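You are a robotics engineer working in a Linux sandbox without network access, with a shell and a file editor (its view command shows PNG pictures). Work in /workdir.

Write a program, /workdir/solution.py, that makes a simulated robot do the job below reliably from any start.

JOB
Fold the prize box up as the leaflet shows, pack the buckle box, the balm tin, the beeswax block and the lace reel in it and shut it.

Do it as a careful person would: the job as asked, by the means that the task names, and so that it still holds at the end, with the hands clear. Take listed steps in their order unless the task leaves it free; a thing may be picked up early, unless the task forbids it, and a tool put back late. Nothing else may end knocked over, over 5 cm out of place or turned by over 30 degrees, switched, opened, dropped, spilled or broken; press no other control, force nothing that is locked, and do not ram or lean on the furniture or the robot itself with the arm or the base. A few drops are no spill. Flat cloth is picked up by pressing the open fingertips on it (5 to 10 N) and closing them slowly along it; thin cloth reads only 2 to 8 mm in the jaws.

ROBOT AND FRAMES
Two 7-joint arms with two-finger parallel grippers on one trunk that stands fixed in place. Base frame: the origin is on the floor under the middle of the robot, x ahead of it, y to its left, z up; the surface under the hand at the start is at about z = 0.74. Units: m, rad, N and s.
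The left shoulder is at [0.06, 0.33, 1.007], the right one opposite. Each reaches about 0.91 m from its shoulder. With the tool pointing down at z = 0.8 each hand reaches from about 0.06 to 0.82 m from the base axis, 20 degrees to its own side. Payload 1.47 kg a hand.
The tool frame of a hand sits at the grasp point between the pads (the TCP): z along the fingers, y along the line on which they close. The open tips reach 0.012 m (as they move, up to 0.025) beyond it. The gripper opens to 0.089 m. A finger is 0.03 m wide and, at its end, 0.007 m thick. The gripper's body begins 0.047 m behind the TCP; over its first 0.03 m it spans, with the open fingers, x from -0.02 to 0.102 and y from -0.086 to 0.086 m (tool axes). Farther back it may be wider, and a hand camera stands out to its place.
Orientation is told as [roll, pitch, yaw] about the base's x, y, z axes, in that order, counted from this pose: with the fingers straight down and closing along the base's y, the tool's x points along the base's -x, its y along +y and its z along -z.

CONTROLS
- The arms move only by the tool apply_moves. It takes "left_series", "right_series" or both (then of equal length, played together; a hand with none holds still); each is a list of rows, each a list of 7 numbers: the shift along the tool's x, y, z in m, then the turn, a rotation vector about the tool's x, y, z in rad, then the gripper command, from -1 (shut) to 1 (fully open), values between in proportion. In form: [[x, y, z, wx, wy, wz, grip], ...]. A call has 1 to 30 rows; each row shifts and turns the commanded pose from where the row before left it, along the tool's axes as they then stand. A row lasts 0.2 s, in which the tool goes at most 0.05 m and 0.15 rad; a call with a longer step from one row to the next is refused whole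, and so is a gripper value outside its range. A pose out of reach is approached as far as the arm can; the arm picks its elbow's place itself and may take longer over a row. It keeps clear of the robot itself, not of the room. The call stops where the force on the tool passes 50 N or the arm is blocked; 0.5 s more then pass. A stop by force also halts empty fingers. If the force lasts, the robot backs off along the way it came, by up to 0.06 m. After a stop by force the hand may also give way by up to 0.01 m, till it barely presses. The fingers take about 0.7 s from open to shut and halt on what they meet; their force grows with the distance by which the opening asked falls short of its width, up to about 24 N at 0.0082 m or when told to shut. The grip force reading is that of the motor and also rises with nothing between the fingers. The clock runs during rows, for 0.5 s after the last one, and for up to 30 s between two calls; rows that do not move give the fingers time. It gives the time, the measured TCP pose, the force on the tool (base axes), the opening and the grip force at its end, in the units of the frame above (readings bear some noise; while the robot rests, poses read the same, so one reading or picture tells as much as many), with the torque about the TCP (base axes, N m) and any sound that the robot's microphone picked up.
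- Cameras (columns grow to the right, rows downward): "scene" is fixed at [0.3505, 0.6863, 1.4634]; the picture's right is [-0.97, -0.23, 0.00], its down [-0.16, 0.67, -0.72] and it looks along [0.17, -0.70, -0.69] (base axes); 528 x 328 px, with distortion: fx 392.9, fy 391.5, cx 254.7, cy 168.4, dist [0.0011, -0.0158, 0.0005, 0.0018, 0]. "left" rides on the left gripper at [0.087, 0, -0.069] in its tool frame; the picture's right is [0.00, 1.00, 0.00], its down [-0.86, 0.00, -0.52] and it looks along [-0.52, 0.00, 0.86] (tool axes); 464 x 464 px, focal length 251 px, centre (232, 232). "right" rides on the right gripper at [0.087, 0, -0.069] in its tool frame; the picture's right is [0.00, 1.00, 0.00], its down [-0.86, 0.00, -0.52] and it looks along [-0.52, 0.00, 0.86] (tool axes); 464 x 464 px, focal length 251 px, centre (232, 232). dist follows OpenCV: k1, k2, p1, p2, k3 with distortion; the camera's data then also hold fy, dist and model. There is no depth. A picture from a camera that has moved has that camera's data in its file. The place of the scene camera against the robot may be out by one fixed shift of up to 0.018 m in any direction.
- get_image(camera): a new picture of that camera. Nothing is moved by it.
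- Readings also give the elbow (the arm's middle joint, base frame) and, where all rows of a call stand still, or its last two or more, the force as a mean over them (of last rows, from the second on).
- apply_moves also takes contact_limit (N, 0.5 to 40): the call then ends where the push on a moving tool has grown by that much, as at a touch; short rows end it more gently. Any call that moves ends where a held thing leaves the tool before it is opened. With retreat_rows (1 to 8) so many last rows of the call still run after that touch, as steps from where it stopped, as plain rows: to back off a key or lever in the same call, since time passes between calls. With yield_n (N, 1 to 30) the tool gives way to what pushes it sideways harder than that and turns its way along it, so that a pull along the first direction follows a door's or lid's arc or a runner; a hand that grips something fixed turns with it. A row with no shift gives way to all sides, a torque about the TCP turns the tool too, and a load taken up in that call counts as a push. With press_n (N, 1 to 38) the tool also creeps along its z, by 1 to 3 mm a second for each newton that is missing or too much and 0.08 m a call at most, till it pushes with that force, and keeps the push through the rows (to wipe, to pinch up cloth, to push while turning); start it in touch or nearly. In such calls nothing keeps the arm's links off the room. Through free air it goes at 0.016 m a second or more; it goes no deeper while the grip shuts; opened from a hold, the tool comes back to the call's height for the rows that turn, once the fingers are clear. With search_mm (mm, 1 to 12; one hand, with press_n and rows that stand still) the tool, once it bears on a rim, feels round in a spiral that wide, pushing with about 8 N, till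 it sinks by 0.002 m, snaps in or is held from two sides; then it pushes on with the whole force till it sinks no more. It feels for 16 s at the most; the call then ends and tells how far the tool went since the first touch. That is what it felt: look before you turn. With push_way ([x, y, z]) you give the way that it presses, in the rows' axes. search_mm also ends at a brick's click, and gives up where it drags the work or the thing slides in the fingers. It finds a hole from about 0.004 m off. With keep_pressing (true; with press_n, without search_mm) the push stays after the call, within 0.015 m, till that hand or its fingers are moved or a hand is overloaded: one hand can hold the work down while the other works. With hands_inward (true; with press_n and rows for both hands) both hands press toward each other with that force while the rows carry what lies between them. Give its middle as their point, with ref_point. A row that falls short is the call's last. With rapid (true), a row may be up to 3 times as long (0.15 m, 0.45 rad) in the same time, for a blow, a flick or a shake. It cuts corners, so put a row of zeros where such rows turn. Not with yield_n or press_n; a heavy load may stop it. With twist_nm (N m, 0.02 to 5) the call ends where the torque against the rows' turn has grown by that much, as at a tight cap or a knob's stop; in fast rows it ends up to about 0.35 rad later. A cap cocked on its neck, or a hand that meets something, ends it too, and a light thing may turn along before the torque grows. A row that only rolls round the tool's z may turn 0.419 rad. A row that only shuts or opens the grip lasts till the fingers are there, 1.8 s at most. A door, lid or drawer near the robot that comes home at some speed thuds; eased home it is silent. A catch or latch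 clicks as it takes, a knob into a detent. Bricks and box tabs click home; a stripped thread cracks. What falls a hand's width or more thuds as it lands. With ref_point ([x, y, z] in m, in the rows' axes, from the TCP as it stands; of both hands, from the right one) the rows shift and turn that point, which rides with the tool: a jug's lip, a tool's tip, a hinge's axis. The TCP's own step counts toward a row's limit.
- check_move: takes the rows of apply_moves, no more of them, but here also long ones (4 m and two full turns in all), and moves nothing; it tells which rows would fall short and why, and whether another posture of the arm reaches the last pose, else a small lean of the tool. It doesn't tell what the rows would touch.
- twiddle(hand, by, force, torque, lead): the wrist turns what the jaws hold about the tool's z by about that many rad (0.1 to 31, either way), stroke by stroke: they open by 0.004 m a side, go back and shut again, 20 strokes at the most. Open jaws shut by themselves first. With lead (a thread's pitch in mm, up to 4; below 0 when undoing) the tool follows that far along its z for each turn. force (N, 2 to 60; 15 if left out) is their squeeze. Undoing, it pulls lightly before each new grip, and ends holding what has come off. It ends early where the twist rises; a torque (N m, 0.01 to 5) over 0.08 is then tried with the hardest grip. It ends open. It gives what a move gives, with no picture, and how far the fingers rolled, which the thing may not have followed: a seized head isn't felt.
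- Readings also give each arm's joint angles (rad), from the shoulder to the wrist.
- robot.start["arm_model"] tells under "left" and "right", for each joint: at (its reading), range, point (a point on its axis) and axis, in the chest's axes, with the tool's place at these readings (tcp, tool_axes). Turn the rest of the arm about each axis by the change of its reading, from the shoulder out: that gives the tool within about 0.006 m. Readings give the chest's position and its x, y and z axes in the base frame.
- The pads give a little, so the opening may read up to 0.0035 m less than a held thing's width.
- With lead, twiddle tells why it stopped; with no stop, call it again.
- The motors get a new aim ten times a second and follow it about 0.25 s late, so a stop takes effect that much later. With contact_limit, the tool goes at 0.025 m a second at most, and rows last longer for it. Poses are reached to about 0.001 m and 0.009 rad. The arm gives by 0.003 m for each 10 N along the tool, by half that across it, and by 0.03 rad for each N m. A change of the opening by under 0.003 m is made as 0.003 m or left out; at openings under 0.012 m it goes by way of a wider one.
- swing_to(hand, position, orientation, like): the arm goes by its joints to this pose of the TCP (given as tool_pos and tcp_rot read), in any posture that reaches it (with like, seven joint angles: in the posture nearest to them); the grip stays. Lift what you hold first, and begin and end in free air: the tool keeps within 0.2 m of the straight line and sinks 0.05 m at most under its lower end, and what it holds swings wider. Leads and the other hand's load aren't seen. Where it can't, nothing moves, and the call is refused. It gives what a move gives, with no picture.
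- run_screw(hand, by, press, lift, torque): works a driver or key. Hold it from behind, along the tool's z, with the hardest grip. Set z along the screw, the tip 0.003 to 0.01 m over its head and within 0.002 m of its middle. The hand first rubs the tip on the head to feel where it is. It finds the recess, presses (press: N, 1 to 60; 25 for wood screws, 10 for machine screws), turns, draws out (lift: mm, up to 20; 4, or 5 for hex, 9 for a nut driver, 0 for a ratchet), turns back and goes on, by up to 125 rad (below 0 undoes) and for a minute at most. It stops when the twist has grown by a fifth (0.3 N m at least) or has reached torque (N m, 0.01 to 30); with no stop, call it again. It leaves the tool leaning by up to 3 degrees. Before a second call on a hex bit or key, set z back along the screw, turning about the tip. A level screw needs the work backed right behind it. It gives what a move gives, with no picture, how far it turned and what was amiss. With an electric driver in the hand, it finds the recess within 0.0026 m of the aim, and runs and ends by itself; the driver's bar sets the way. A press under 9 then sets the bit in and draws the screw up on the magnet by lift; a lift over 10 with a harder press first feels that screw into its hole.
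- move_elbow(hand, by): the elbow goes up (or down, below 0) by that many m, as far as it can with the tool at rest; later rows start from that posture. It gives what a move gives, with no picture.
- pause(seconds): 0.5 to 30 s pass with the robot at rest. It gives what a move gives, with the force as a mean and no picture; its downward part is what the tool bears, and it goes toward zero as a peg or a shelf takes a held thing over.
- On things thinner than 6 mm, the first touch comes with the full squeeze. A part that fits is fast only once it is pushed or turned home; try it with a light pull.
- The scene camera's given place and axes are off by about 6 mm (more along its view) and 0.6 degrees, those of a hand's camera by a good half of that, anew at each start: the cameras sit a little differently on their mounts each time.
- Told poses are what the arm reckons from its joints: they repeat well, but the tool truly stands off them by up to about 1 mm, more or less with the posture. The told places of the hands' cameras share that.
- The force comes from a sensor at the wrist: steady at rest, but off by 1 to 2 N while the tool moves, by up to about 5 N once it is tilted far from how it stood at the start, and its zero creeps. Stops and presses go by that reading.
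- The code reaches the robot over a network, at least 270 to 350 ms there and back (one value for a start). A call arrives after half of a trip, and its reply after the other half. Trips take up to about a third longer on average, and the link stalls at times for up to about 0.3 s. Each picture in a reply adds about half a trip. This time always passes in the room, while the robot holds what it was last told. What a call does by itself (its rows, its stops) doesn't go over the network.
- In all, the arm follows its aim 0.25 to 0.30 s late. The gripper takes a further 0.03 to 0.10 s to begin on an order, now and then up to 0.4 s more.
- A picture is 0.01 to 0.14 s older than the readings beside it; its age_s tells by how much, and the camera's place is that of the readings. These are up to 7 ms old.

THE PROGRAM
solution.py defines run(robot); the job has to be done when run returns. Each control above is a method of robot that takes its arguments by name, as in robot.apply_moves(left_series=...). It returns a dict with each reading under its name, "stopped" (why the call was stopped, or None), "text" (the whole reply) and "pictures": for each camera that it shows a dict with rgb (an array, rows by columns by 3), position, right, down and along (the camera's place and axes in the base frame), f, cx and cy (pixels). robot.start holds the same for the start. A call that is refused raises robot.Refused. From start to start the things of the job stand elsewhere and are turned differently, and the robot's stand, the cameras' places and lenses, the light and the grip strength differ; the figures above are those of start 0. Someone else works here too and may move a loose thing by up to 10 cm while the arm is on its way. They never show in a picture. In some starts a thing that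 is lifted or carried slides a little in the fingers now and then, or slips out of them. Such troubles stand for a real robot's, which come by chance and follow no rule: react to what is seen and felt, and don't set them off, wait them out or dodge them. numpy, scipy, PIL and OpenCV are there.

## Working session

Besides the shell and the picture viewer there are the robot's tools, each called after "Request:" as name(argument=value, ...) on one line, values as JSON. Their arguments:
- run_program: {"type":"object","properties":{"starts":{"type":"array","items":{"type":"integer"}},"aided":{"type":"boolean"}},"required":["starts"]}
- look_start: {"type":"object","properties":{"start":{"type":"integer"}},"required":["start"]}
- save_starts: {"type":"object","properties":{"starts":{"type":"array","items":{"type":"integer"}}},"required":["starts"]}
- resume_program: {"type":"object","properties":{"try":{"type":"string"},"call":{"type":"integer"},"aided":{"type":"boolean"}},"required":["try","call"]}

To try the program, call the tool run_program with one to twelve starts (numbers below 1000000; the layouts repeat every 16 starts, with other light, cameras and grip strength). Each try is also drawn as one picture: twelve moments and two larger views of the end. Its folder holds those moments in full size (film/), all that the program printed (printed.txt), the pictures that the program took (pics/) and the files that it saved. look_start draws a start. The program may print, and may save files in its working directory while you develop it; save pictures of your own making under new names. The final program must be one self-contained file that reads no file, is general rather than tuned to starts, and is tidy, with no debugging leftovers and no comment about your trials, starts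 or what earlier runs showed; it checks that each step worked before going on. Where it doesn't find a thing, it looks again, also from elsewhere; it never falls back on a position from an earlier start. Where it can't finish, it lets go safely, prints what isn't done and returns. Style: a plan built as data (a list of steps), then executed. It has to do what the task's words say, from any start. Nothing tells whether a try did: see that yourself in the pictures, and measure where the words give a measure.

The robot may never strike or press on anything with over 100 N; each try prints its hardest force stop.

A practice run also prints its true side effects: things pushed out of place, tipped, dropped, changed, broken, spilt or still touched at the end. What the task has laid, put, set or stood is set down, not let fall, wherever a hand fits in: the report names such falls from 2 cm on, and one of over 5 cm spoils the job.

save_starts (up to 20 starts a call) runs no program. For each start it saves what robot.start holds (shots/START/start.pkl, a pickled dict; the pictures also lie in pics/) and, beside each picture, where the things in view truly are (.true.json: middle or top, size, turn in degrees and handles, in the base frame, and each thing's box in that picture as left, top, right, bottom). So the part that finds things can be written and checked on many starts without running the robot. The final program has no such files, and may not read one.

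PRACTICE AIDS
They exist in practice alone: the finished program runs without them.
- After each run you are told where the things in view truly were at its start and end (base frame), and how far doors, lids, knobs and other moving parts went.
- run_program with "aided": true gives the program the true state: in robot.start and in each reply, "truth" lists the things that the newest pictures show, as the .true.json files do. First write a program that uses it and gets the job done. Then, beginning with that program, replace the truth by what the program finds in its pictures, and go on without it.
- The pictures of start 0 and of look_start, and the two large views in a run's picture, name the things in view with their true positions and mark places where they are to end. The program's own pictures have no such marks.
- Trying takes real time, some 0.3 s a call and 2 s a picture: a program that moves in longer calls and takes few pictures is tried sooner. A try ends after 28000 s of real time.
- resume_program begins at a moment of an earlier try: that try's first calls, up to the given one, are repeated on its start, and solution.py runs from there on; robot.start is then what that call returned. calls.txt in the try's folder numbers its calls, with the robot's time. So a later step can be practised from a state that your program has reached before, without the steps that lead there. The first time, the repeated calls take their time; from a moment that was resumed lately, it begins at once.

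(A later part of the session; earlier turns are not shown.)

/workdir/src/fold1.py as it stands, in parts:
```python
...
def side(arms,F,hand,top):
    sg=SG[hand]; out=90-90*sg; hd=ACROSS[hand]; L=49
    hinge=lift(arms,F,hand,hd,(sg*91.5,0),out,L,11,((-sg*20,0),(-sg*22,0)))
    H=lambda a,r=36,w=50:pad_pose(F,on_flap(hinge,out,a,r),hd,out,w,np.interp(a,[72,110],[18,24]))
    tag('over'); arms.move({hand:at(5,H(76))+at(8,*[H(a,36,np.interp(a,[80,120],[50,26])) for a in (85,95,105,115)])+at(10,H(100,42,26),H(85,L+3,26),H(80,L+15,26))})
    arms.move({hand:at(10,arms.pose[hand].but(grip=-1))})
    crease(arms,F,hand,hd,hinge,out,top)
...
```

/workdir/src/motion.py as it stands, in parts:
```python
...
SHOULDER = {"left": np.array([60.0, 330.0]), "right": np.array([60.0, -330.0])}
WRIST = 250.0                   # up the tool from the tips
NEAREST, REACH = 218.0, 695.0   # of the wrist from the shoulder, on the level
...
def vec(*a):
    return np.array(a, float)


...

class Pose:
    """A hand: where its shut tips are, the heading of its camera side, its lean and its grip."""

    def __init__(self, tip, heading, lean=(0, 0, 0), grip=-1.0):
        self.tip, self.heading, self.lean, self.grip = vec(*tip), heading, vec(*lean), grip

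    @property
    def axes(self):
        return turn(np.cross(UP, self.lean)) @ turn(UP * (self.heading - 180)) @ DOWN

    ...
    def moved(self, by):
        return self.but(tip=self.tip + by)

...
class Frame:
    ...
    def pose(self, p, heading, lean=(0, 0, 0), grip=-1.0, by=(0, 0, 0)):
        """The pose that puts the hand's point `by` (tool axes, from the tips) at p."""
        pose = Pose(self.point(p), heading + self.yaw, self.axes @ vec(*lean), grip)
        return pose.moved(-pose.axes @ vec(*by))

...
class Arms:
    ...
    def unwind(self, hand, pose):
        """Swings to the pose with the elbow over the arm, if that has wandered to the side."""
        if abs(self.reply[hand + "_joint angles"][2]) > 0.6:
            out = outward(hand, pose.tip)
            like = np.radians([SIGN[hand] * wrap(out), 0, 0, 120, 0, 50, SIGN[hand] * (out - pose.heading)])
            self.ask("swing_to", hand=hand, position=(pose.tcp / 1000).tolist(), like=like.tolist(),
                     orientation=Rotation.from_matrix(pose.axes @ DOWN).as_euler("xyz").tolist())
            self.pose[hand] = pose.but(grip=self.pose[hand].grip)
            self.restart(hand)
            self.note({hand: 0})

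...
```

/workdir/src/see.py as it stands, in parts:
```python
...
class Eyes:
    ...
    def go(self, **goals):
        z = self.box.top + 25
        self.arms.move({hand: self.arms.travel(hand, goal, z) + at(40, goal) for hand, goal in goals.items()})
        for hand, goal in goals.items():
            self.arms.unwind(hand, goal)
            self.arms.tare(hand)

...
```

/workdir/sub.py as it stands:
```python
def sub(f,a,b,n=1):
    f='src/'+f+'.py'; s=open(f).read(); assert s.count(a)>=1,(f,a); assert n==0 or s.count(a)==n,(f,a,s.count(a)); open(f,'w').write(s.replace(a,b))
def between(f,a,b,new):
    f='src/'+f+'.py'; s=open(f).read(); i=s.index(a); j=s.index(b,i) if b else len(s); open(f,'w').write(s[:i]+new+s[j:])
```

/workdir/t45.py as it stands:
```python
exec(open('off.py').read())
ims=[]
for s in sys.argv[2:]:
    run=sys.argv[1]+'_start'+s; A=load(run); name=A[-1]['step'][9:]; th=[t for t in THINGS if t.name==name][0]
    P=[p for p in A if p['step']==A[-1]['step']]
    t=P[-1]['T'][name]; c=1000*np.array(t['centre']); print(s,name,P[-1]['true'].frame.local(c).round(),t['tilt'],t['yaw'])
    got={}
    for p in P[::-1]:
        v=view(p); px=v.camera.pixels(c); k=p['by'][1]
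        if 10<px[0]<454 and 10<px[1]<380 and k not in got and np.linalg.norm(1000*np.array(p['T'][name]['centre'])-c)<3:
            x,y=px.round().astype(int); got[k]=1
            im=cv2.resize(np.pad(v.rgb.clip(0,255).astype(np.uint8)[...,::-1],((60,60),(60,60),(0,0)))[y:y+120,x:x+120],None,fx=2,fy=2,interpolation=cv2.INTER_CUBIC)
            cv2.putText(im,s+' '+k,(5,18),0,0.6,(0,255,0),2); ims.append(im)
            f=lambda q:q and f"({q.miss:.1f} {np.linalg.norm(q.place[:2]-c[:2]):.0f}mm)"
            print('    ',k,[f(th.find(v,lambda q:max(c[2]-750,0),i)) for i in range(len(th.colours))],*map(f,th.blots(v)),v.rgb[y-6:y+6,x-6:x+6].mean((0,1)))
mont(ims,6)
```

```bash
cd /workdir && cat > ed.py <<'E'
from sub import *
sub('motion','''class Pose:
''','''def within_reach(hand, pose):
    """The pose, drawn toward the shoulder till the elbow stays well bent."""
    x, y, z = pose.tip - WRIST * pose.axes[:, 2] - (*SHOULDER[hand], SHOULDER_HEIGHT)
    return pose.moved(vec(x, y, 0) * min(0, np.sqrt((REACH - 15) ** 2 - z ** 2) / np.hypot(x, y) - 1))


class Pose:
''')
sub('motion','WRIST = 250.0 ','SHOULDER_HEIGHT = 1007.0\nWRIST = 250.0 ')
sub('motion','''        """Swings to the pose with the elbow over the arm, if that has wandered to the side."""
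        if abs(self.reply[hand + "_joint angles"][2]) > 0.6:
''','''        """Swings to the pose with the elbow over the arm, if that has wandered to the side or locked straight."""
        joints = self.reply[hand + "_joint angles"]
        if abs(joints[2]) > 0.6 or joints[3] < 0.5:
''')
sub('see','''        z = self.box.top + 25
''','''        z, goals = self.box.top + 25, {hand: within_reach(hand, goal) for hand, goal in goals.items()}
''')
E
python ed.py; python t45.py 071 86 101 103 105; for s in 101 105; do echo == $s; tac runs/071_start$s/moves.txt | sed '/^\[1[1-4]\]/q' | tac | cut -c1-150 | grep -v " go t=\|let_go\|withdraw\|unwind" | sed -n '8,50p'; done
```

```text
86 balm tin [-35.  36.  13.] 0 -76.0
     pick ['(1.2 6mm)', None] (50.9 10mm) (50.8 10mm) [250.4 206.3 202.3]
     seek ['(0.8 6mm)', None] (50.8 6mm) (50.7 6mm) [248.6 208.  204.9]
     over_box ['(0.8 1mm)', None] (51.2 1mm) (52.8 626mm) (51.1 1mm) [202.3 123.8 109.1]
101 beeswax block [ 30. -34.  12.] 0 2.0
     pick ['(0.7 1mm)'] (50.5 9mm) (50.6 111mm) (50.5 9mm) (50.6 111mm) [247.2 206.7  85.2]
     seek ['(1.3 1mm)'] (50.6 1mm) (50.6 1mm) [238.3 194.9  96.1]
     over_box ['(0.7 1mm)'] (50.5 6mm) (51.4 498mm) (50.5 6mm) (51.4 498mm) [248.5 205.6  87.3]
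103 balm tin [-64. -31.  33.] 0 -116.0
     pick ['(1.2 3mm)', None] (51.1 5mm) (51.1 5mm) [216.7 145.6 132.5]
     seek ['(1.1 3mm)', None] (51.0 3mm) (50.9 3mm) [223.8 128.9 116.4]
     over_box ['(1.4 3mm)', None] (51.1 3mm) (51.0 3mm) [226.6 124.6 104.9]
105 buckle box [-45. -29.  13.] 0 176.0
     pick ['(0.4 3mm)'] (51.1 10mm) (51.0 10mm) [118.5 134.9 173.7]
     seek ['(0.5 2mm)'] (51.0 2mm) (51.0 2mm) [ 98.  118.7 167.3]
     over_box ['(0.6 2mm)'] (51.2 6mm) (51.2 7mm) [108.8 122.  161.9]
== 101
418 pick t=1115.9 L(-118,-347,12) e0 w60 box(-1,0) 0/0 
419 pack t=1120.7 L(28,8,79) e1 w76 box(-1,0) 0/0 
  look 425 t=1145 [ 359. -115. -181.] s=0.99/1036 err(0.7,-0.2,-0.0)
    true beeswax block [ 24. -46.  23.] tilt 22 yaw -175
428 pick t=1153.2 L(24,-48,80) e1 w89 box(-1,0) 0/0 
    felt 4.7 12.0 454.0 0.0 60.0 84.0
430 nudge t=1159.3 L(24,-47,82) e1 box(-1,0) 0/0 
431 nudge t=1163.0 L(23,-47,35) e16 box(-1,0) 0/0 stopped in row 14 (left hand): touch
432 nudge t=1167.7 L(42,-16,90) e1 box(-1,0) 0/0 
  look 438 t=1191 [ 360. -115. -181.] s=0.99/1028 err(0.4,0.1,-0.0)
    true beeswax block [ 29. -35.  12.] tilt 0 yaw -177
441 pick t=1199.5 L(30,-35,81) e1 w88 box(-0,-0) 0/0 
    felt 0.9 3.0 362.0 0.0 36.0 44.0
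443 pick t=1203.7 L(30,-34,43) e7 w45 lF(3,0,13) box(-0,-0) 0/0 WT=92 IW=87 
444 pick t=1205.0 L(30,-35,43) e36 w44 lF(1,1,2) box(-0,-0) 0/0 stopped in row 2 (left hand): touch
  look 451 t=1230 [ 360. -115. -181.] s=0.99/1019 err(0.4,0.2,0.0)
    true beeswax block [ 29. -35.  12.] tilt 0 yaw -177
454 pick t=1236.4 L(30,-35,79) e1 w88 box(-0,-0) -0/0 
    felt 0.4 3.0 362.0 0.0 36.0 44.0
456 pick t=1240.5 L(29,-34,43) e6 w45 lF(2,-1,11) box(-0,-0) -0/0 WT=94 IW=85 
457 pick t=1241.9 L(29,-35,42) e36 w45 lF(0,-1,3) box(-0,-0) -0/0 stopped in row 2 (left hand): touch
  look 463 t=1265 [ 359. -115. -181.] s=0.99/1050 err(0.8,0.5,0.1)
    true beeswax block [ 29. -35.  12.] tilt 0 yaw -177
466 pick t=1271.3 L(28,-35,81) e1 w88 box(-1,-0) -0/0 
    felt 0.7 3.0 362.0 0.0 36.0 44.0
468 pick t=1275.6 L(29,-35,43) e6 w45 lF(3,-1,12) box(-1,-0) -0/0 
469 pick t=1276.9 L(28,-36,43) e36 w44 lF(1,-1,3) box(-1,-0) -0/0 stopped in row 2 (left hand): touch
  look 475 t=1300 [ 360. -115. -181.] s=0.99/1029 err(0.5,0.2,0.0)
    true beeswax block [ 29. -35.  12.] tilt 0 yaw -177
478 pick t=1306.5 L(30,-36,79) e1 w88 box(-0,-0) -0/0 
    felt 0.8 3.0 362.0 0.0 36.0 44.0
480 pick t=1310.5 L(29,-35,42) e6 w45 lF(2,-1,12) box(-0,-0) -0/0 
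481 pick t=1311.9 L(29,-36,43) e36 w44 lF(-0,1,2) box(-0,-0) -0/0 stopped in row 2 (left hand): touch
  look 488 t=1337 [ 359. -115. -181.] s=0.99/1028 err(0.5,0.5,0.1)
    true beeswax block [ 29. -35.  12.] tilt 0 yaw -177
491 pick t=1343.3 L(29,-35,80) e0 w88 box(-1,-0) -0/0 
    felt 1.1 3.0 362.0 0.0 36.0 44.0
493 pick t=1347.3 L(29,-35,42) e6 w45 lF(2,-1,12) box(-1,-0) -0/0 
494 pick t=1348.7 L(29,-36,42) e36 w44 lF(1,-1,4) box(-1,-0) -0/0 stopped in row 2 (left hand): touch
  look 500 t=1372 [ 359. -115. -181.] s=0.99/1082 err(0.7,0.4,-0.0)
    true beeswax block [ 29. -35.  12.] tilt 0 yaw -177
503 pick t=1378.2 L(30,-36,79) e1 w88 box(-1,-0) 0/0 
    felt 0.9 3.0 362.0 0.0 36.0 44.0
== 105
321 pick t=790.1 L(-258,-345,12) e1 w88 box(1,-1) 0/0 
    felt 0.5 -0.1 -1.2 -0.0
323 pick t=792.7 L(-258,-345,12) e0 w65 box(1,-1) 0/0 
324 pack t=796.6 L(-90,-106,80) e0 w81 box(1,-1) 0/0 heard: thud
  look 330 t=817 [ 498. -115. -180.] s=0.99/1042 err(-1.3,1.0,-0.4) LBE=77/84
    true buckle box [-130. -163.   10.] tilt 0 yaw -120
333 pick t=823.2 L(-131,-163,79) e1 w88 box(1,-1) 0/0 
    felt 0.7 0.0 329.0 0.0 66.0 88.0
335 pick t=826.2 L(-132,-163,28) e1 w88 box(1,-1) 0/0 
336 pick t=828.2 L(-131,-163,-2) e0 w88 box(1,-1) 0/0 
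    felt 0.4 2.2 -0.5 0.0
338 pick t=830.8 L(-131,-163,-1) e0 w65 box(1,-1) 0/0 
339 pack t=835.2 L(-35,-26,80) e1 w81 box(1,0) 0/0 
  look 345 t=859 [ 498. -116. -180.] s=0.99/1044 err(-1.4,0.7,-0.0) LBE=77/84 RW=93/94
    true buckle box [-45. -36.  13.] tilt 0 yaw -6
348 pick t=867.0 L(-46,-36,79) e1 w88 box(1,-1) 0/0 
    felt 1.0 3.0 443.0 0.0 66.0 74.0
350 nudge t=872.4 L(-47,-36,82) e0 box(1,-1) 0/0 
351 nudge t=876.7 L(-47,-36,23) e4 box(1,-1) 0/0 stopped in row 16 (left hand): touch
352 nudge t=881.1 L(-28,-4,90) e1 box(4,6) 0/0 
  look 358 t=904 [ 496. -123. -180.] s=0.99/978 err(-1.6,1.0,-0.1) LBE=77/84
    true buckle box [-43. -34.  13.] tilt 0 yaw -6
361 pick t=912.2 L(-47,-34,81) e1 w88 box(2,-1) 0/0 
    felt 0.7 3.0 443.0 0.0 66.0 74.0
363 nudge t=917.5 L(-46,-34,82) e0 box(2,-1) 0/0 
364 nudge t=921.7 L(-46,-34,23) e4 box(2,-1) 0/0 stopped in row 16 (left hand): touch
365 nudge t=926.3 L(-28,-2,90) e1 box(5,7) 0/0 
  look 372 t=952 [ 493. -130. -180.] s=0.99/985 err(-2.0,0.4,-0.3) LBE=77/84 RW=98/94
    true buckle box [-44. -33.  13.] tilt 0 yaw -7
375 pick t=959.6 L(-46,-33,80) e0 w89 box(2,-0) 0/0 
    felt 0.7 3.0 443.0 0.0 66.0 74.0
377 nudge t=964.8 L(-46,-33,82) e0 box(2,-0) 0/0 
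378 nudge t=969.1 L(-46,-33,23) e4 box(2,-0) 0/0 stopped in row 16 (left hand): touch
379 nudge t=973.6 L(-27,-2,89) e1 box(4,7) 0/0 
  look 385 t=997 [ 491. -138. -181.] s=0.98/835 err(-1.7,0.6,-0.6) LBE=77/84
    true buckle box [-42. -31.  13.] tilt 0 yaw -6
388 pick t=1005.3 L(-44,-31,80) e1 w88 box(2,-1) 1/0 
    felt 0.4 3.0 443.0 0.0 66.0 74.0
390 pick t=1011.1 L(-44,-30,35) e3 w75 lF(1,-1,4) box(2,-1) 1/0 
391 pick t=1012.5 L(-45,-30,34) e32 w75 lF(1,-1,4) box(4,-1) 1/0 stopped in row 3 (left hand): touch
  look 398 t=1038 [ 497. -135. -183.] s=0.98/1056 err(-1.4,0.9,0.1) LBE=77/84
399 pinch t=1044.3 L(-2,-71,22) e5 w36 lF(1,1,7) R(150,353,200) e1 box(1,-1) -0/0 
400 pinch t=1046.5 L(-3,-73,23) e6 w10 lF(1,-1,9) box(1,0) -0/0 
```

View /workdir/v/m.png

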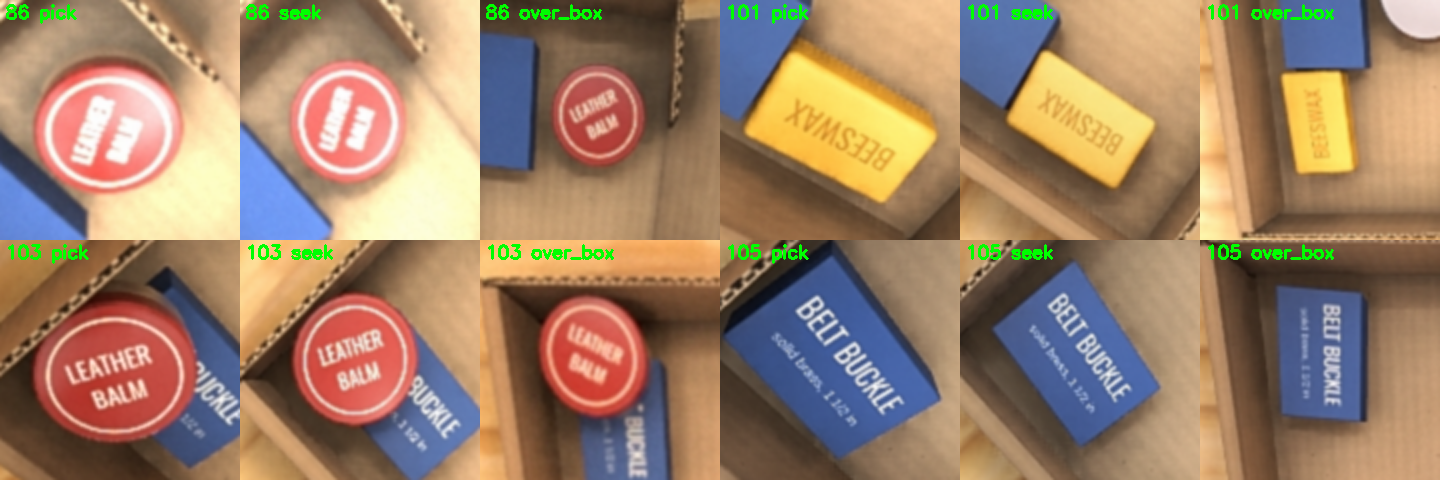

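```bash
cd /workdir && grep -H "pack t=.*left the tool" runs/0[5-7]*/moves.txt | cut -c1-150; echo; cat handshape.py | head -30; tac runs/071_start109/moves.txt | sed '/^\[13\]/q' | tac | cut -c1-150 | grep -v " go t=\|let_go\|withdraw\|unwind" | sed -n '8,32p'
```

```text
runs/056_start25/moves.txt:401 pack t=1021.5 L(-42,32,62) e28 w43 box(4,-2) 0/0 stopped in row 6 (left hand): the held thing left the tool; the comman
runs/059_start24/moves.txt:327 pack t=815.1 L(-78,-71,80) e118 w42 box(0,0) -0/0 stopped in row 10 (left hand): the held thing left the tool; the comm
runs/065_start1004/moves.txt:299 pack t=750.7 L(-163,-209,80) e228 w56 box(-1,1) -0/0 stopped in row 4 (left hand): the held thing left the tool; the 
runs/065_start1004/moves.txt:341 pack t=845.1 L(-63,-88,80) e163 w50 box(-0,0) -0/0 stopped in row 10 (left hand): the held thing left the tool; the c
runs/065_start1025/moves.txt:309 pack t=780.2 L(-39,-66,80) e107 w42 box(1,4) 0/0 stopped in row 8 (left hand): the held thing left the tool; the comm
runs/065_start50/moves.txt:318 pack t=800.0 L(-57,-18,81) e70 w42 box(-1,2) 0/0 stopped in row 8 (left hand): the held thing left the tool; the comman
runs/071_start104/moves.txt:404 pack t=1067.8 L(-43,31,35) e1 w42 box(1,-0) 0/0 stopped in row 7 (left hand): the held thing left the tool; the comman

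from rect import *
from lib0 import *
def plane(cam,o,a,b,ar,br,res=0.0005):
    A,B=np.meshgrid(np.arange(*ar,res),np.arange(*br,res))
    P=o+A[...,None]*a+B[...,None]*b
    uv=proj(cam,P).astype(np.float32); im=cv2.remap(cam['rgb'],uv[...,0],uv[...,1],cv2.INTER_CUBIC)
    im=(255*(im/255.)**0.6).astype(np.uint8)
    for x in np.arange(-.3,.3,.01):
        for y in np.arange(-.3,.3,.01):
            p=(int(round((x-ar[0])/res)),int(round((y-br[0])/res))); big=abs(round(x*100))%5==0 and abs(round(y*100))%5==0
            cv2.circle(im,p,2 if big else 1,(255,0,0) if big else (0,0,255),-1)
            if big: cv2.putText(im,f'{x*1000:.0f},{y*1000:.0f}',(p[0]+3,p[1]-3),0,0.4,(0,150,0),1)
    return im
if __name__=='__main__':
  o=np.array([0.45,-0.12,0.93]); ims=[]
  R=R0; ims.append(plane(load('runs/003_start11/pics/004_left.png'),o,R[:,0],R[:,2],(-.11,.12),(-.25,.04),0.0004))
  R=Rz(D(77.5))@R0
  for n in('007','011'): ims.append(plane(load(f'runs/003_start11/pics/{n}_left.png'),o,R[:,1],R[:,2],(-.11,.12),(-.25,.04),0.0004))
  cv2.imwrite('v/m.png',np.hstack(ims)[...,::-1])
387 pick t=956.6 L(-176,-266,12) e0 w60 box(1,0) -0/0 
388 pack t=960.8 L(37,30,80) e1 w77 box(1,0) -0/0 
  look 394 t=986 [ 454. -122. -181.] s=0.97/1114 err(-0.8,-0.3,0.2)
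    true beeswax block [28. 17. 12.] tilt 0 yaw 171
397 pick t=994.2 L(25,14,79) e1 w89 box(1,0) -0/0 
    felt 1.1 3.0 351.0 0.0 36.0 60.0
399 pick t=998.0 L(26,15,36) e1 w60 box(1,0) -0/0 
400 pick t=1000.1 L(25,14,6) e1 w60 box(1,0) -0/0 
    felt 0.8 0.4 -0.7 0.0
402 pick t=1002.6 L(25,14,6) e1 w36 box(1,0) -0/0 
403 pack t=1004.4 L(37,30,80) e1 w52 box(1,0) -0/0 
  look 410 t=1031 [ 454. -122. -181.] s=0.97/1123 err(-0.8,-0.2,0.3)
    true beeswax block [26. 15. 12.] tilt 0 yaw 172
413 pick t=1036.9 L(24,13,80) e1 w88 box(1,0) -0/0 
    felt 1.1 3.0 352.0 0.0 36.0 60.0
415 pick t=1040.7 L(25,13,37) e1 w60 box(1,0) -0/0 
416 pick t=1042.9 L(25,13,7) e0 w60 box(1,0) -0/0 
    felt 0.7 0.9 -0.7 0.0
418 pick t=1045.8 L(24,13,7) e1 w36 box(1,0) -0/0 
419 pack t=1048.0 L(38,30,36) e0 w36 box(1,0) -0/0 
420 pack t=1050.8 L(38,30,7) e8 w36 box(1,0) -0/0 stopped in row 10 (left hand): touch
421 pack t=1053.4 L(38,30,90) e0 w43 box(1,0) -0/0 
  look 423 t=1057 [ 454. -122. -181.] s=0.96/1146 err(-0.8,-0.2,0.3)
[14] pack the lace reel (call 423) q27,-10,-7,128,-1,62,20 q1,-35,23,147,10,54,18
    true lace reel [-282. -237.   22.] tilt 0 yaw 76
```

```bash
cd /workdir && for s in 86 101 103 104 110; do echo == $s; grep -A12 -B5 "nudge t=.*touch" runs/071_start$s/moves.txt | grep "true \|nudge\|felt" | cut -c1-100 | head -24; done; grep -A14 "pack t=1021.5" runs/056_start25/moves.txt | cut -c1-120
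```

```text
== 86
    felt 99.0
    felt 99.0
451 nudge t=1180.4 L(-54,45,83) e1 box(1,1) 0/0 
452 nudge t=1183.2 L(-55,45,54) e35 box(1,1) 0/0 BW=34 stopped in row 10 (left hand): touch
453 nudge t=1187.3 L(-37,36,89) e2 box(1,2) -1/0 
    true balm tin [-49.  53.  29.] tilt 50 yaw 129
    felt 99.0
    felt 99.0
    felt 99.0
473 nudge t=1244.1 L(-52,46,82) e1 box(1,2) -0/0 
474 nudge t=1248.4 L(-53,45,23) e4 box(1,2) -0/0 stopped in row 16 (left hand): touch
475 nudge t=1251.7 L(-37,37,90) e0 box(1,2) -0/0 
    true balm tin [-34.  38.  13.] tilt 0 yaw 121
    felt 1.5 3.0 435.0 0.0 52.0 76.0
== 101
    true balm tin [ -74. -121.   26.] tilt 90 yaw -175
388 nudge t=1041.6 L(-72,-127,82) e1 box(-1,0) 0/0 
389 nudge t=1044.4 L(-72,-127,51) e35 lF(-1,1,1) box(-1,0) 0/0 stopped in row 10 (left hand): touch
390 nudge t=1049.0 L(-69,-164,91) e1 box(-1,0) 0/0 
    true balm tin [ -75. -139.   10.] tilt 180 yaw -86
    felt 2.5 0.0 405.0 0.0 52.0 76.0
    true beeswax block [ 24. -46.  23.] tilt 22 yaw -175
    felt 4.7 12.0 454.0 0.0 60.0 84.0
430 nudge t=1159.3 L(24,-47,82) e1 box(-1,0) 0/0 
431 nudge t=1163.0 L(23,-47,35) e16 box(-1,0) 0/0 stopped in row 14 (left hand): touch
432 nudge t=1167.7 L(42,-16,90) e1 box(-1,0) 0/0 
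    true beeswax block [ 29. -35.  12.] tilt 0 yaw -177
    felt 0.9 3.0 362.0 0.0 36.0 44.0
== 103
    felt 99.0
    felt 3.8 36.0 360.0 0.0 52.0 60.0
351 nudge t=890.2 L(-70,-41,83) e1 box(-1,2) -0/0 
352 nudge t=892.1 L(-70,-42,70) e51 box(-1,2) -0/0 stopped in row 5 (left hand): touch
353 nudge t=895.7 L(-77,-15,91) e1 box(-2,2) -0/0 
    true balm tin [-63. -39.  33.] tilt 0 yaw 60
    felt 4.2 24.0 315.0 0.0 52.0 60.0
364 nudge t=927.9 L(-64,-40,82) e0 box(-0,1) -0/0 
365 nudge t=931.2 L(-64,-40,42) e23 box(-0,1) -0/0 stopped in row 12 (left hand): touch
366 nudge t=934.5 L(-76,-53,89) e1 box(-8,-4) -0/0 
    true balm tin [-65. -41.  33.] tilt 0 yaw 59
    felt 4.8 24.0 315.0 0.0 52.0 60.0
377 nudge t=965.5 L(-66,-43,82) e1 box(-0,2) -0/0 
378 nudge t=968.8 L(-66,-43,42) e23 box(-0,2) -0/0 stopped in row 12 (left hand): touch
379 nudge t=973.3 L(-75,-8,89) e1 box(-8,23) -4/0 
    true balm tin [-64. -26.  33.] tilt 0 yaw 62
    felt 4.7 24.0 360.0 0.0 52.0 60.0
    true balm tin [-64. -35.  33.] tilt 0 yaw 62
    felt 4.8 24.0 390.0 0.0 52.0 60.0
402 nudge t=1046.4 L(-65,-37,82) e0 box(0,1) -0/0 
403 nudge t=1049.8 L(-66,-38,42) e23 box(0,1) -0/0 stopped in row 13 (left hand): touch
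404 nudge t=1053.2 L(-73,-55,89) e1 box(-5,-6) -0/0 
    true balm tin [-65. -40.  33.] tilt 0 yaw 61
    felt 4.7 24.0 405.0 0.0 52.0 60.0
== 104
    true balm tin [-75.  47.  29.] tilt 90 yaw -85
372 nudge t=963.1 L(-69,47,82) e1 box(0,-0) 0/0 
373 nudge t=965.9 L(-69,48,55) e39 box(0,-0) 0/0 stopped in row 9 (left hand): touch
374 nudge t=970.5 L(-32,51,90) e2 box(0,-0) 0/0 
    true balm tin [-40.  49.  13.] tilt 180 yaw -7
    felt 4.1 3.0 450.0 0.0 52.0 68.0
== 110
    true balm tin [-79. -35.  47.] tilt 75 yaw -84
402 nudge t=1039.6 L(-77,-37,82) e0 box(2,1) -0/0 
403 nudge t=1041.3 L(-77,-37,75) e59 box(2,1) -0/0 stopped in row 4 (left hand): touch
404 nudge t=1045.6 L(-41,-35,89) e2 box(2,1) -0/0 
    true balm tin [-35. -38.  33.] tilt 180 yaw -115
    felt 4.0 24.0 450.0 0.0 52.0 76.0
401 pack t=1021.5 L(-42,32,62) e28 w43 box(4,-2) 0/0 stopped in row 6 (left hand): the held thing left the tool; the com
402 let_go t=1023.6 L(-41,32,90) e0 w43 R(18,310,200) e0 box(4,-2) 0/0 
403 withdraw t=1027.3 L(18,-310,200) e0 w43 box(4,-2) 0/0 
404 withdraw t=1028.7 R(18,310,200) e0 box(4,-2) 0/0 
405 withdraw t=1030.7 L(19,-310,200) e0 w43 box(4,-2) 0/0 
406 go t=1033.2 L(19,-310,200) e0 R(64,60,220) e1 box(4,-2) 0/0 
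  look 407 t=1033 [ 494. -115. -180.] s=0.95/998 err(-0.2,1.4,-0.2)
408 go t=1041.1 L(148,-402,304) e2 R(164,55,320) e0 box(0,-1) 0/0 
409 go t=1043.0 L(166,-415,319) e1 R(164,55,320) e0 box(0,-1) 0/0 
410 unwind t=1044.8 L(165,-415,320) e0 box(0,-1) 0/0 
413 go t=1048.4 L(-84,-416,320) e0 R(-86,54,320) e0 box(0,-1) 0/0 
414 unwind t=1050.2 L(-84,-416,320) e0 box(0,-1) 0/0 
415 unwind t=1052.2 R(-86,54,320) e0 box(0,-1) 0/0 
418 go t=1060.1 L(-54,-45,149) e1 R(15,310,200) e1 box(-1,-1) -0/0 
420 go t=1065.6 L(162,-255,320) e1 R(163,214,320) e1 box(-1,-1) -0/0 
```

```bash
cd /workdir && ls && wc -l src/*.py && cat mk.sh && cat sub.py
```

```text
ed.py
handshape.py
kin.py
last.sh
mk.sh
mkm.sh
mont.py
o1.txt
o2.txt
off.py
old
pairs.pkl
pics
rect.py
runs
shots
solution.py
src
st.py
start0
sub.py
t1.py
t10.py
t11.py
t12.py
t13.py
t2.py
t20.py
t21.py
t22.py
t23.py
t24.py
t25.py
t26.py
t27.py
t28.py
t29.py
t3.py
t30.py
t31.py
t32.py
t33.py
t34.py
t35.pkl
t35.py
t36.py
t37.py
t38.py
t39.py
t4.py
t40.py
t41.py
t42.py
t43.py
t44.py
t45.py
t46.py
t47.py
t48.py
t49.py
t5.py
t50.py
t51.py
t52.py
t6.py
t7.py
t8.py
t9.py
tab.py
top.py
v
   111 src/dev.py
    10 src/exp.py
    96 src/fold0.py
   277 src/fold1.py
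    91 src/job.py
   261 src/motion.py
    78 src/route.py
   585 src/see.py
   517 src/skills.py
  2026 total
#!/bin/bash
# mk.sh [options-line] [run step]
cat src/motion.py src/see.py src/route.py src/skills.py src/job.py src/dev.py > solution.py
echo "$1" >> solution.py
if [ -n "$2" ]; then R=$(ls -d runs/$2*); L=$(grep "^$3 " $(find $R -name states.txt) | tail -1); echo "RESUME='$(echo $L | cut -d' ' -f3)'" >> solution.py; echo "$R call $(echo $L | cut -d' ' -f2)"; fi
python -c "compile(open('solution.py').read(),'s','exec')"
def sub(f,a,b,n=1):
    f='src/'+f+'.py'; s=open(f).read(); assert s.count(a)>=1,(f,a); assert n==0 or s.count(a)==n,(f,a,s.count(a)); open(f,'w').write(s.replace(a,b))
def between(f,a,b,new):
    f='src/'+f+'.py'; s=open(f).read(); i=s.index(a); j=s.index(b,i) if b else len(s); open(f,'w').write(s[:i]+new+s[j:])
```

```bash
cd /workdir && cat src/motion.py
```

```text
import re
from collections import namedtuple
from contextlib import suppress
from itertools import cycle, product

import cv2
import numpy as np
from scipy.ndimage import binary_fill_holes, distance_transform_edt
from scipy.spatial.transform import Rotation

# Lengths are in mm and angles in degrees, except where the robot is spoken to.
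HANDS = ("left", "right")
SIGN = {"left": -1, "right": 1}
OTHER = {"left": "right", "right": "left"}
OUT = {"left": 180, "right": 0}
TABLE = 740.0
TIP = 24.5                      # shut finger tips beyond the TCP
SIDE = 15.0                     # half the width of a finger
NOSE = np.array([(x, y, z) for x in (-SIDE, SIDE) for y, z in ((6.5, 0), (-6.5, 0), (13, -7), (-13, -7))])
SHOULDER = {"left": np.array([60.0, 330.0]), "right": np.array([60.0, -330.0])}
SHOULDER_HEIGHT = 1007.0
WRIST = 250.0                   # up the tool from the tips
NEAREST, REACH = 218.0, 695.0   # of the wrist from the shoulder, on the level
DOWN = np.diag([-1.0, 1.0, -1.0])
UP = np.array([0.0, 0.0, 1.0])


def vec(*a):
    return np.array(a, float)


def sin(a):
    return np.sin(np.radians(a))


def cos(a):
    return np.cos(np.radians(a))


def way(heading):
    return vec(cos(heading), sin(heading), 0)


def turn(rotvec):
    return Rotation.from_rotvec(np.radians(rotvec)).as_matrix()


def grip_for(width):
    return width / 44.35 - 1


def tips_beyond(width):
    """How far open finger tips reach beyond shut ones."""
    return np.interp(grip_for(width), [-1, -0.5, 0, 0.5, 1], [24.5, 25, 23.3, 19.3, 12.1]) - TIP


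def wrap(a, middle=0.0):
    return (a - middle + 180.0) % 360.0 - 180.0 + middle


def outward(hand, place):
    """The heading from the hand's shoulder to the place, within the range of its wrist."""
    x, y = place[:2] - SHOULDER[hand]
    return np.degrees(np.arctan2(y, x)) + (360 if hand == "left" else 0)


def within_reach(hand, pose):
    """The pose, drawn toward the shoulder till the elbow stays well bent."""
    x, y, z = pose.tip - WRIST * pose.axes[:, 2] - (*SHOULDER[hand], SHOULDER_HEIGHT)
    return pose.moved(vec(x, y, 0) * min(0, np.sqrt((REACH - 15) ** 2 - z ** 2) / np.hypot(x, y) - 1))


class Pose:
    """A hand: where its shut tips are, the heading of its camera side, its lean and its grip."""

    def __init__(self, tip, heading, lean=(0, 0, 0), grip=-1.0):
        self.tip, self.heading, self.lean, self.grip = vec(*tip), heading, vec(*lean), grip

    @property
    def axes(self):
        return turn(np.cross(UP, self.lean)) @ turn(UP * (self.heading - 180)) @ DOWN

    @property
    def tcp(self):
        return self.tip - TIP * self.axes[:, 2]

    def turned(self, axes):
        """This pose with these tool axes; its heading stays within half a turn."""
        back = -axes[:, 2]
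        lean = vec(back[0], back[1], 0) * np.degrees(np.arccos(min(back[2], 1))) / max(np.hypot(*back[:2]), 1e-9)
        side = turn(-np.cross(UP, lean)) @ axes[:, 0]
        return self.but(heading=wrap(np.degrees(np.arctan2(side[1], side[0])), self.heading), lean=lean)

    def but(self, **changes):
        return Pose(**{**vars(self), **changes})

    def moved(self, by):
        return self.but(tip=self.tip + by)

    def at_height(self, z):
        return self.but(tip=vec(self.tip[0], self.tip[1], TABLE + z))

    def toward(self, other, s):
        return Pose(self.tip + s * (other.tip - self.tip), self.heading + s * (other.heading - self.heading),
                    self.lean + s * (other.lean - self.lean), other.grip)


class Frame:
    """The box's own frame: x to its right side, y to its lid, z up from the table."""

    def __init__(self, x, y, yaw):
        self.place, self.origin, self.yaw, self.axes = vec(x, y, yaw), vec(x, y, TABLE), yaw, turn(UP * yaw)

    def point(self, p):
        return self.origin + np.asarray(p, float) @ self.axes.T

    def local(self, p):
        return (np.asarray(p, float) - self.origin) @ self.axes

    def pose(self, p, heading, lean=(0, 0, 0), grip=-1.0, by=(0, 0, 0)):
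        """The pose that puts the hand's point `by` (tool axes, from the tips) at p."""
        pose = Pose(self.point(p), heading + self.yaw, self.axes @ vec(*lean), grip)
        return pose.moved(-pose.axes @ vec(*by))

    def touch(self, p, normal, heading, lean=(0, 0, 0)):
        """Shut fingers that touch, at p, a face with this outward normal."""
        depth = -NOSE @ self.pose(p, heading, lean).axes.T @ (self.axes @ normal)
        share = np.exp((depth - depth.max()) / 0.7)
        return self.pose(p, heading, lean, by=share @ NOSE / share.sum())

    def pad(self, p, heading, out, width, lean):
        """Open fingers that lean toward `out`, with the tip of the pad on that side at p."""
        side = np.sign(way(heading - 90) @ way(out))
        return self.pose(p, heading, way(out) * lean, grip_for(width), by=(0, side * width / 2, tips_beyond(width)))


class Trouble(Exception):
    pass


class Arms:
    """Plays waypoints as rows and keeps track of the commanded poses, which the robot does not tell."""

    READING = np.diag([0.6, 0.6, 0.6, 0.3, 0.3, 0.3]) ** 2

    def __init__(self, robot):
        self.robot, self.reply, self.pose, self.doubt = robot, robot.start, {}, {}
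        self.zero, self.clicks = dict.fromkeys(HANDS, 0.0), 0
        for hand in HANDS:
            roll = np.degrees(self.reply[hand + "_joint angles"][6])
            grip = -1.0 if self.width(hand) < 4 else min(1.0, grip_for(self.width(hand)))
            self.pose[hand] = Pose((0, 0, 0), 330 + roll if hand == "left" else 40 - roll, grip=grip)
            self.restart(hand)

    def ask(self, control, **arguments):
        self.reply = getattr(self.robot, control)(**arguments)
        self.clicks += self.reply["text"].count("click")

    def measured(self, hand):
        axes = Rotation.from_euler("xyz", self.reply[hand + "_tcp_rot"]).as_matrix() @ DOWN
        return self.pose[hand].turned(axes).but(tip=1000 * vec(*self.reply[hand + "_tool_pos"]) + TIP * axes[:, 2])

    def restart(self, hand):
        self.pose[hand], self.doubt[hand] = self.measured(hand), self.READING.copy()

    def track(self, hand, went):
        """Kalman step: in free air the reading shows where the commanded pose lies."""
        carry = np.eye(6)
        carry[:3, 3:] = np.radians(np.cross(went, np.eye(3)))
        self.doubt[hand] = doubt = carry @ self.doubt[hand] @ carry.T + 0.01 * self.READING
        pose, seen = self.pose[hand], self.measured(hand)
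        miss = vec(*seen.tip - pose.tip, *Rotation.from_matrix(seen.axes @ pose.axes.T).as_rotvec(degrees=True))
        if np.linalg.norm(self.force(hand)) < 1.2:
            gain = doubt @ np.linalg.inv(doubt + self.READING)
            fix = gain @ miss
            self.pose[hand] = pose.moved(fix[:3]).turned(turn(fix[3:]) @ pose.axes)
            self.doubt[hand] = doubt - gain @ doubt

    def force(self, hand):
        return vec(*self.reply[hand + "_ft_force"]) - self.zero[hand]

    def tare(self, hand):
        self.zero[hand] = self.zero[hand] + self.force(hand)

    def width(self, hand):
        return 1000 * self.reply[hand + "_width"]

    def sample(self, paths):
        """Poses row by row for {hand: [(pose, mm per row), ...]}; a hand that is done waits."""
        series = {}
        for hand, path in paths.items():
            now, poses = self.pose[hand], []
            for goal, step in path:
                swing = abs(goal.heading - now.heading) + np.linalg.norm(goal.lean - now.lean)
                shift = max(np.linalg.norm(goal.tcp - now.tcp), np.linalg.norm(goal.tip - now.tip))
                n = max(1, int(np.ceil(max(shift / step, swing / 8.4) - 1e-6)))
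                poses += [now.toward(goal, (i + 1) / n) for i in range(n)]
                now = goal
            series[hand] = poses
        n = max(map(len, series.values()))
        return {hand: poses + poses[-1:] * (n - len(poses)) for hand, poses in series.items()}

    def rows(self, hand, poses):
        rows = []
        for a, b in zip([self.pose[hand]] + poses, poses):
            shift = a.axes.T @ (b.tcp - a.tcp) / 1000
            rows.append([float(v) for v in (*shift, *Rotation.from_matrix(a.axes.T @ b.axes).as_rotvec(), b.grip)])
        return rows

    def move(self, paths, laden=False, **options):
        """Plays the paths; gives False where a contact_limit ended them."""
        series = self.sample(paths)
        while any(series.values()):
            part, before = {hand: poses[:30] for hand, poses in series.items()}, dict(self.pose)
            self.ask("apply_moves", **{h + "_series": self.rows(h, p) for h, p in part.items()}, **options)
            self.pose.update({hand: poses[-1] for hand, poses in part.items()})
            self.note(part)
            stopped = self.reply["stopped"]
            short = [hand for hand in part if hand + " hand out of reach" in self.reply["text"]]
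            for hand in HANDS if stopped or short else ():
                self.restart(hand)
            if stopped and "left the tool" in stopped and not laden:
                row = int(re.search(r"row (\d+)", stopped)[1])      # open fingers only grazed the card: go on
                series = self.sample({h: at(12, *series[h][row:] or series[h][-1:]) if h in series else at(5, before[h])
                                      for h in HANDS})
            elif stopped and "as much as was asked" in stopped:
                return False
            elif stopped or short:
                raise Trouble(stopped or "the " + short[0] + " hand did not reach its place")
            else:
                for hand in part:
                    self.track(hand, self.pose[hand].tip - before[hand].tip)
                series = {hand: poses[30:] for hand, poses in series.items()}
        return True

    def pause(self, seconds):
        self.ask("pause", seconds=seconds)

    def unwind(self, hand, pose):
        """Swings to the pose with the elbow over the arm, if that has wandered to the side or locked straight."""
        joints = self.reply[hand + "_joint angles"]
        if abs(joints[2]) > 0.6 or joints[3] < 0.5:
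            out = outward(hand, pose.tip)
            like = np.radians([SIGN[hand] * wrap(out), 0, 0, 120, 0, 50, SIGN[hand] * (out - pose.heading)])
            self.ask("swing_to", hand=hand, position=(pose.tcp / 1000).tolist(), like=like.tolist(),
                     orientation=Rotation.from_matrix(pose.axes @ DOWN).as_euler("xyz").tolist())
            self.pose[hand] = pose.but(grip=self.pose[hand].grip)
            self.restart(hand)
            self.note({hand: 0})

    def travel(self, hand, goal, z):
        """The path to above the goal that keeps at least z over the table."""
        return at(48, *[pose.at_height(max(z, pose.tip[2] - TABLE)) for pose in (self.pose[hand], goal)])

    def note(self, part):
        pass


def at(step, *poses):
    return [(pose, step) for pose in poses]
```

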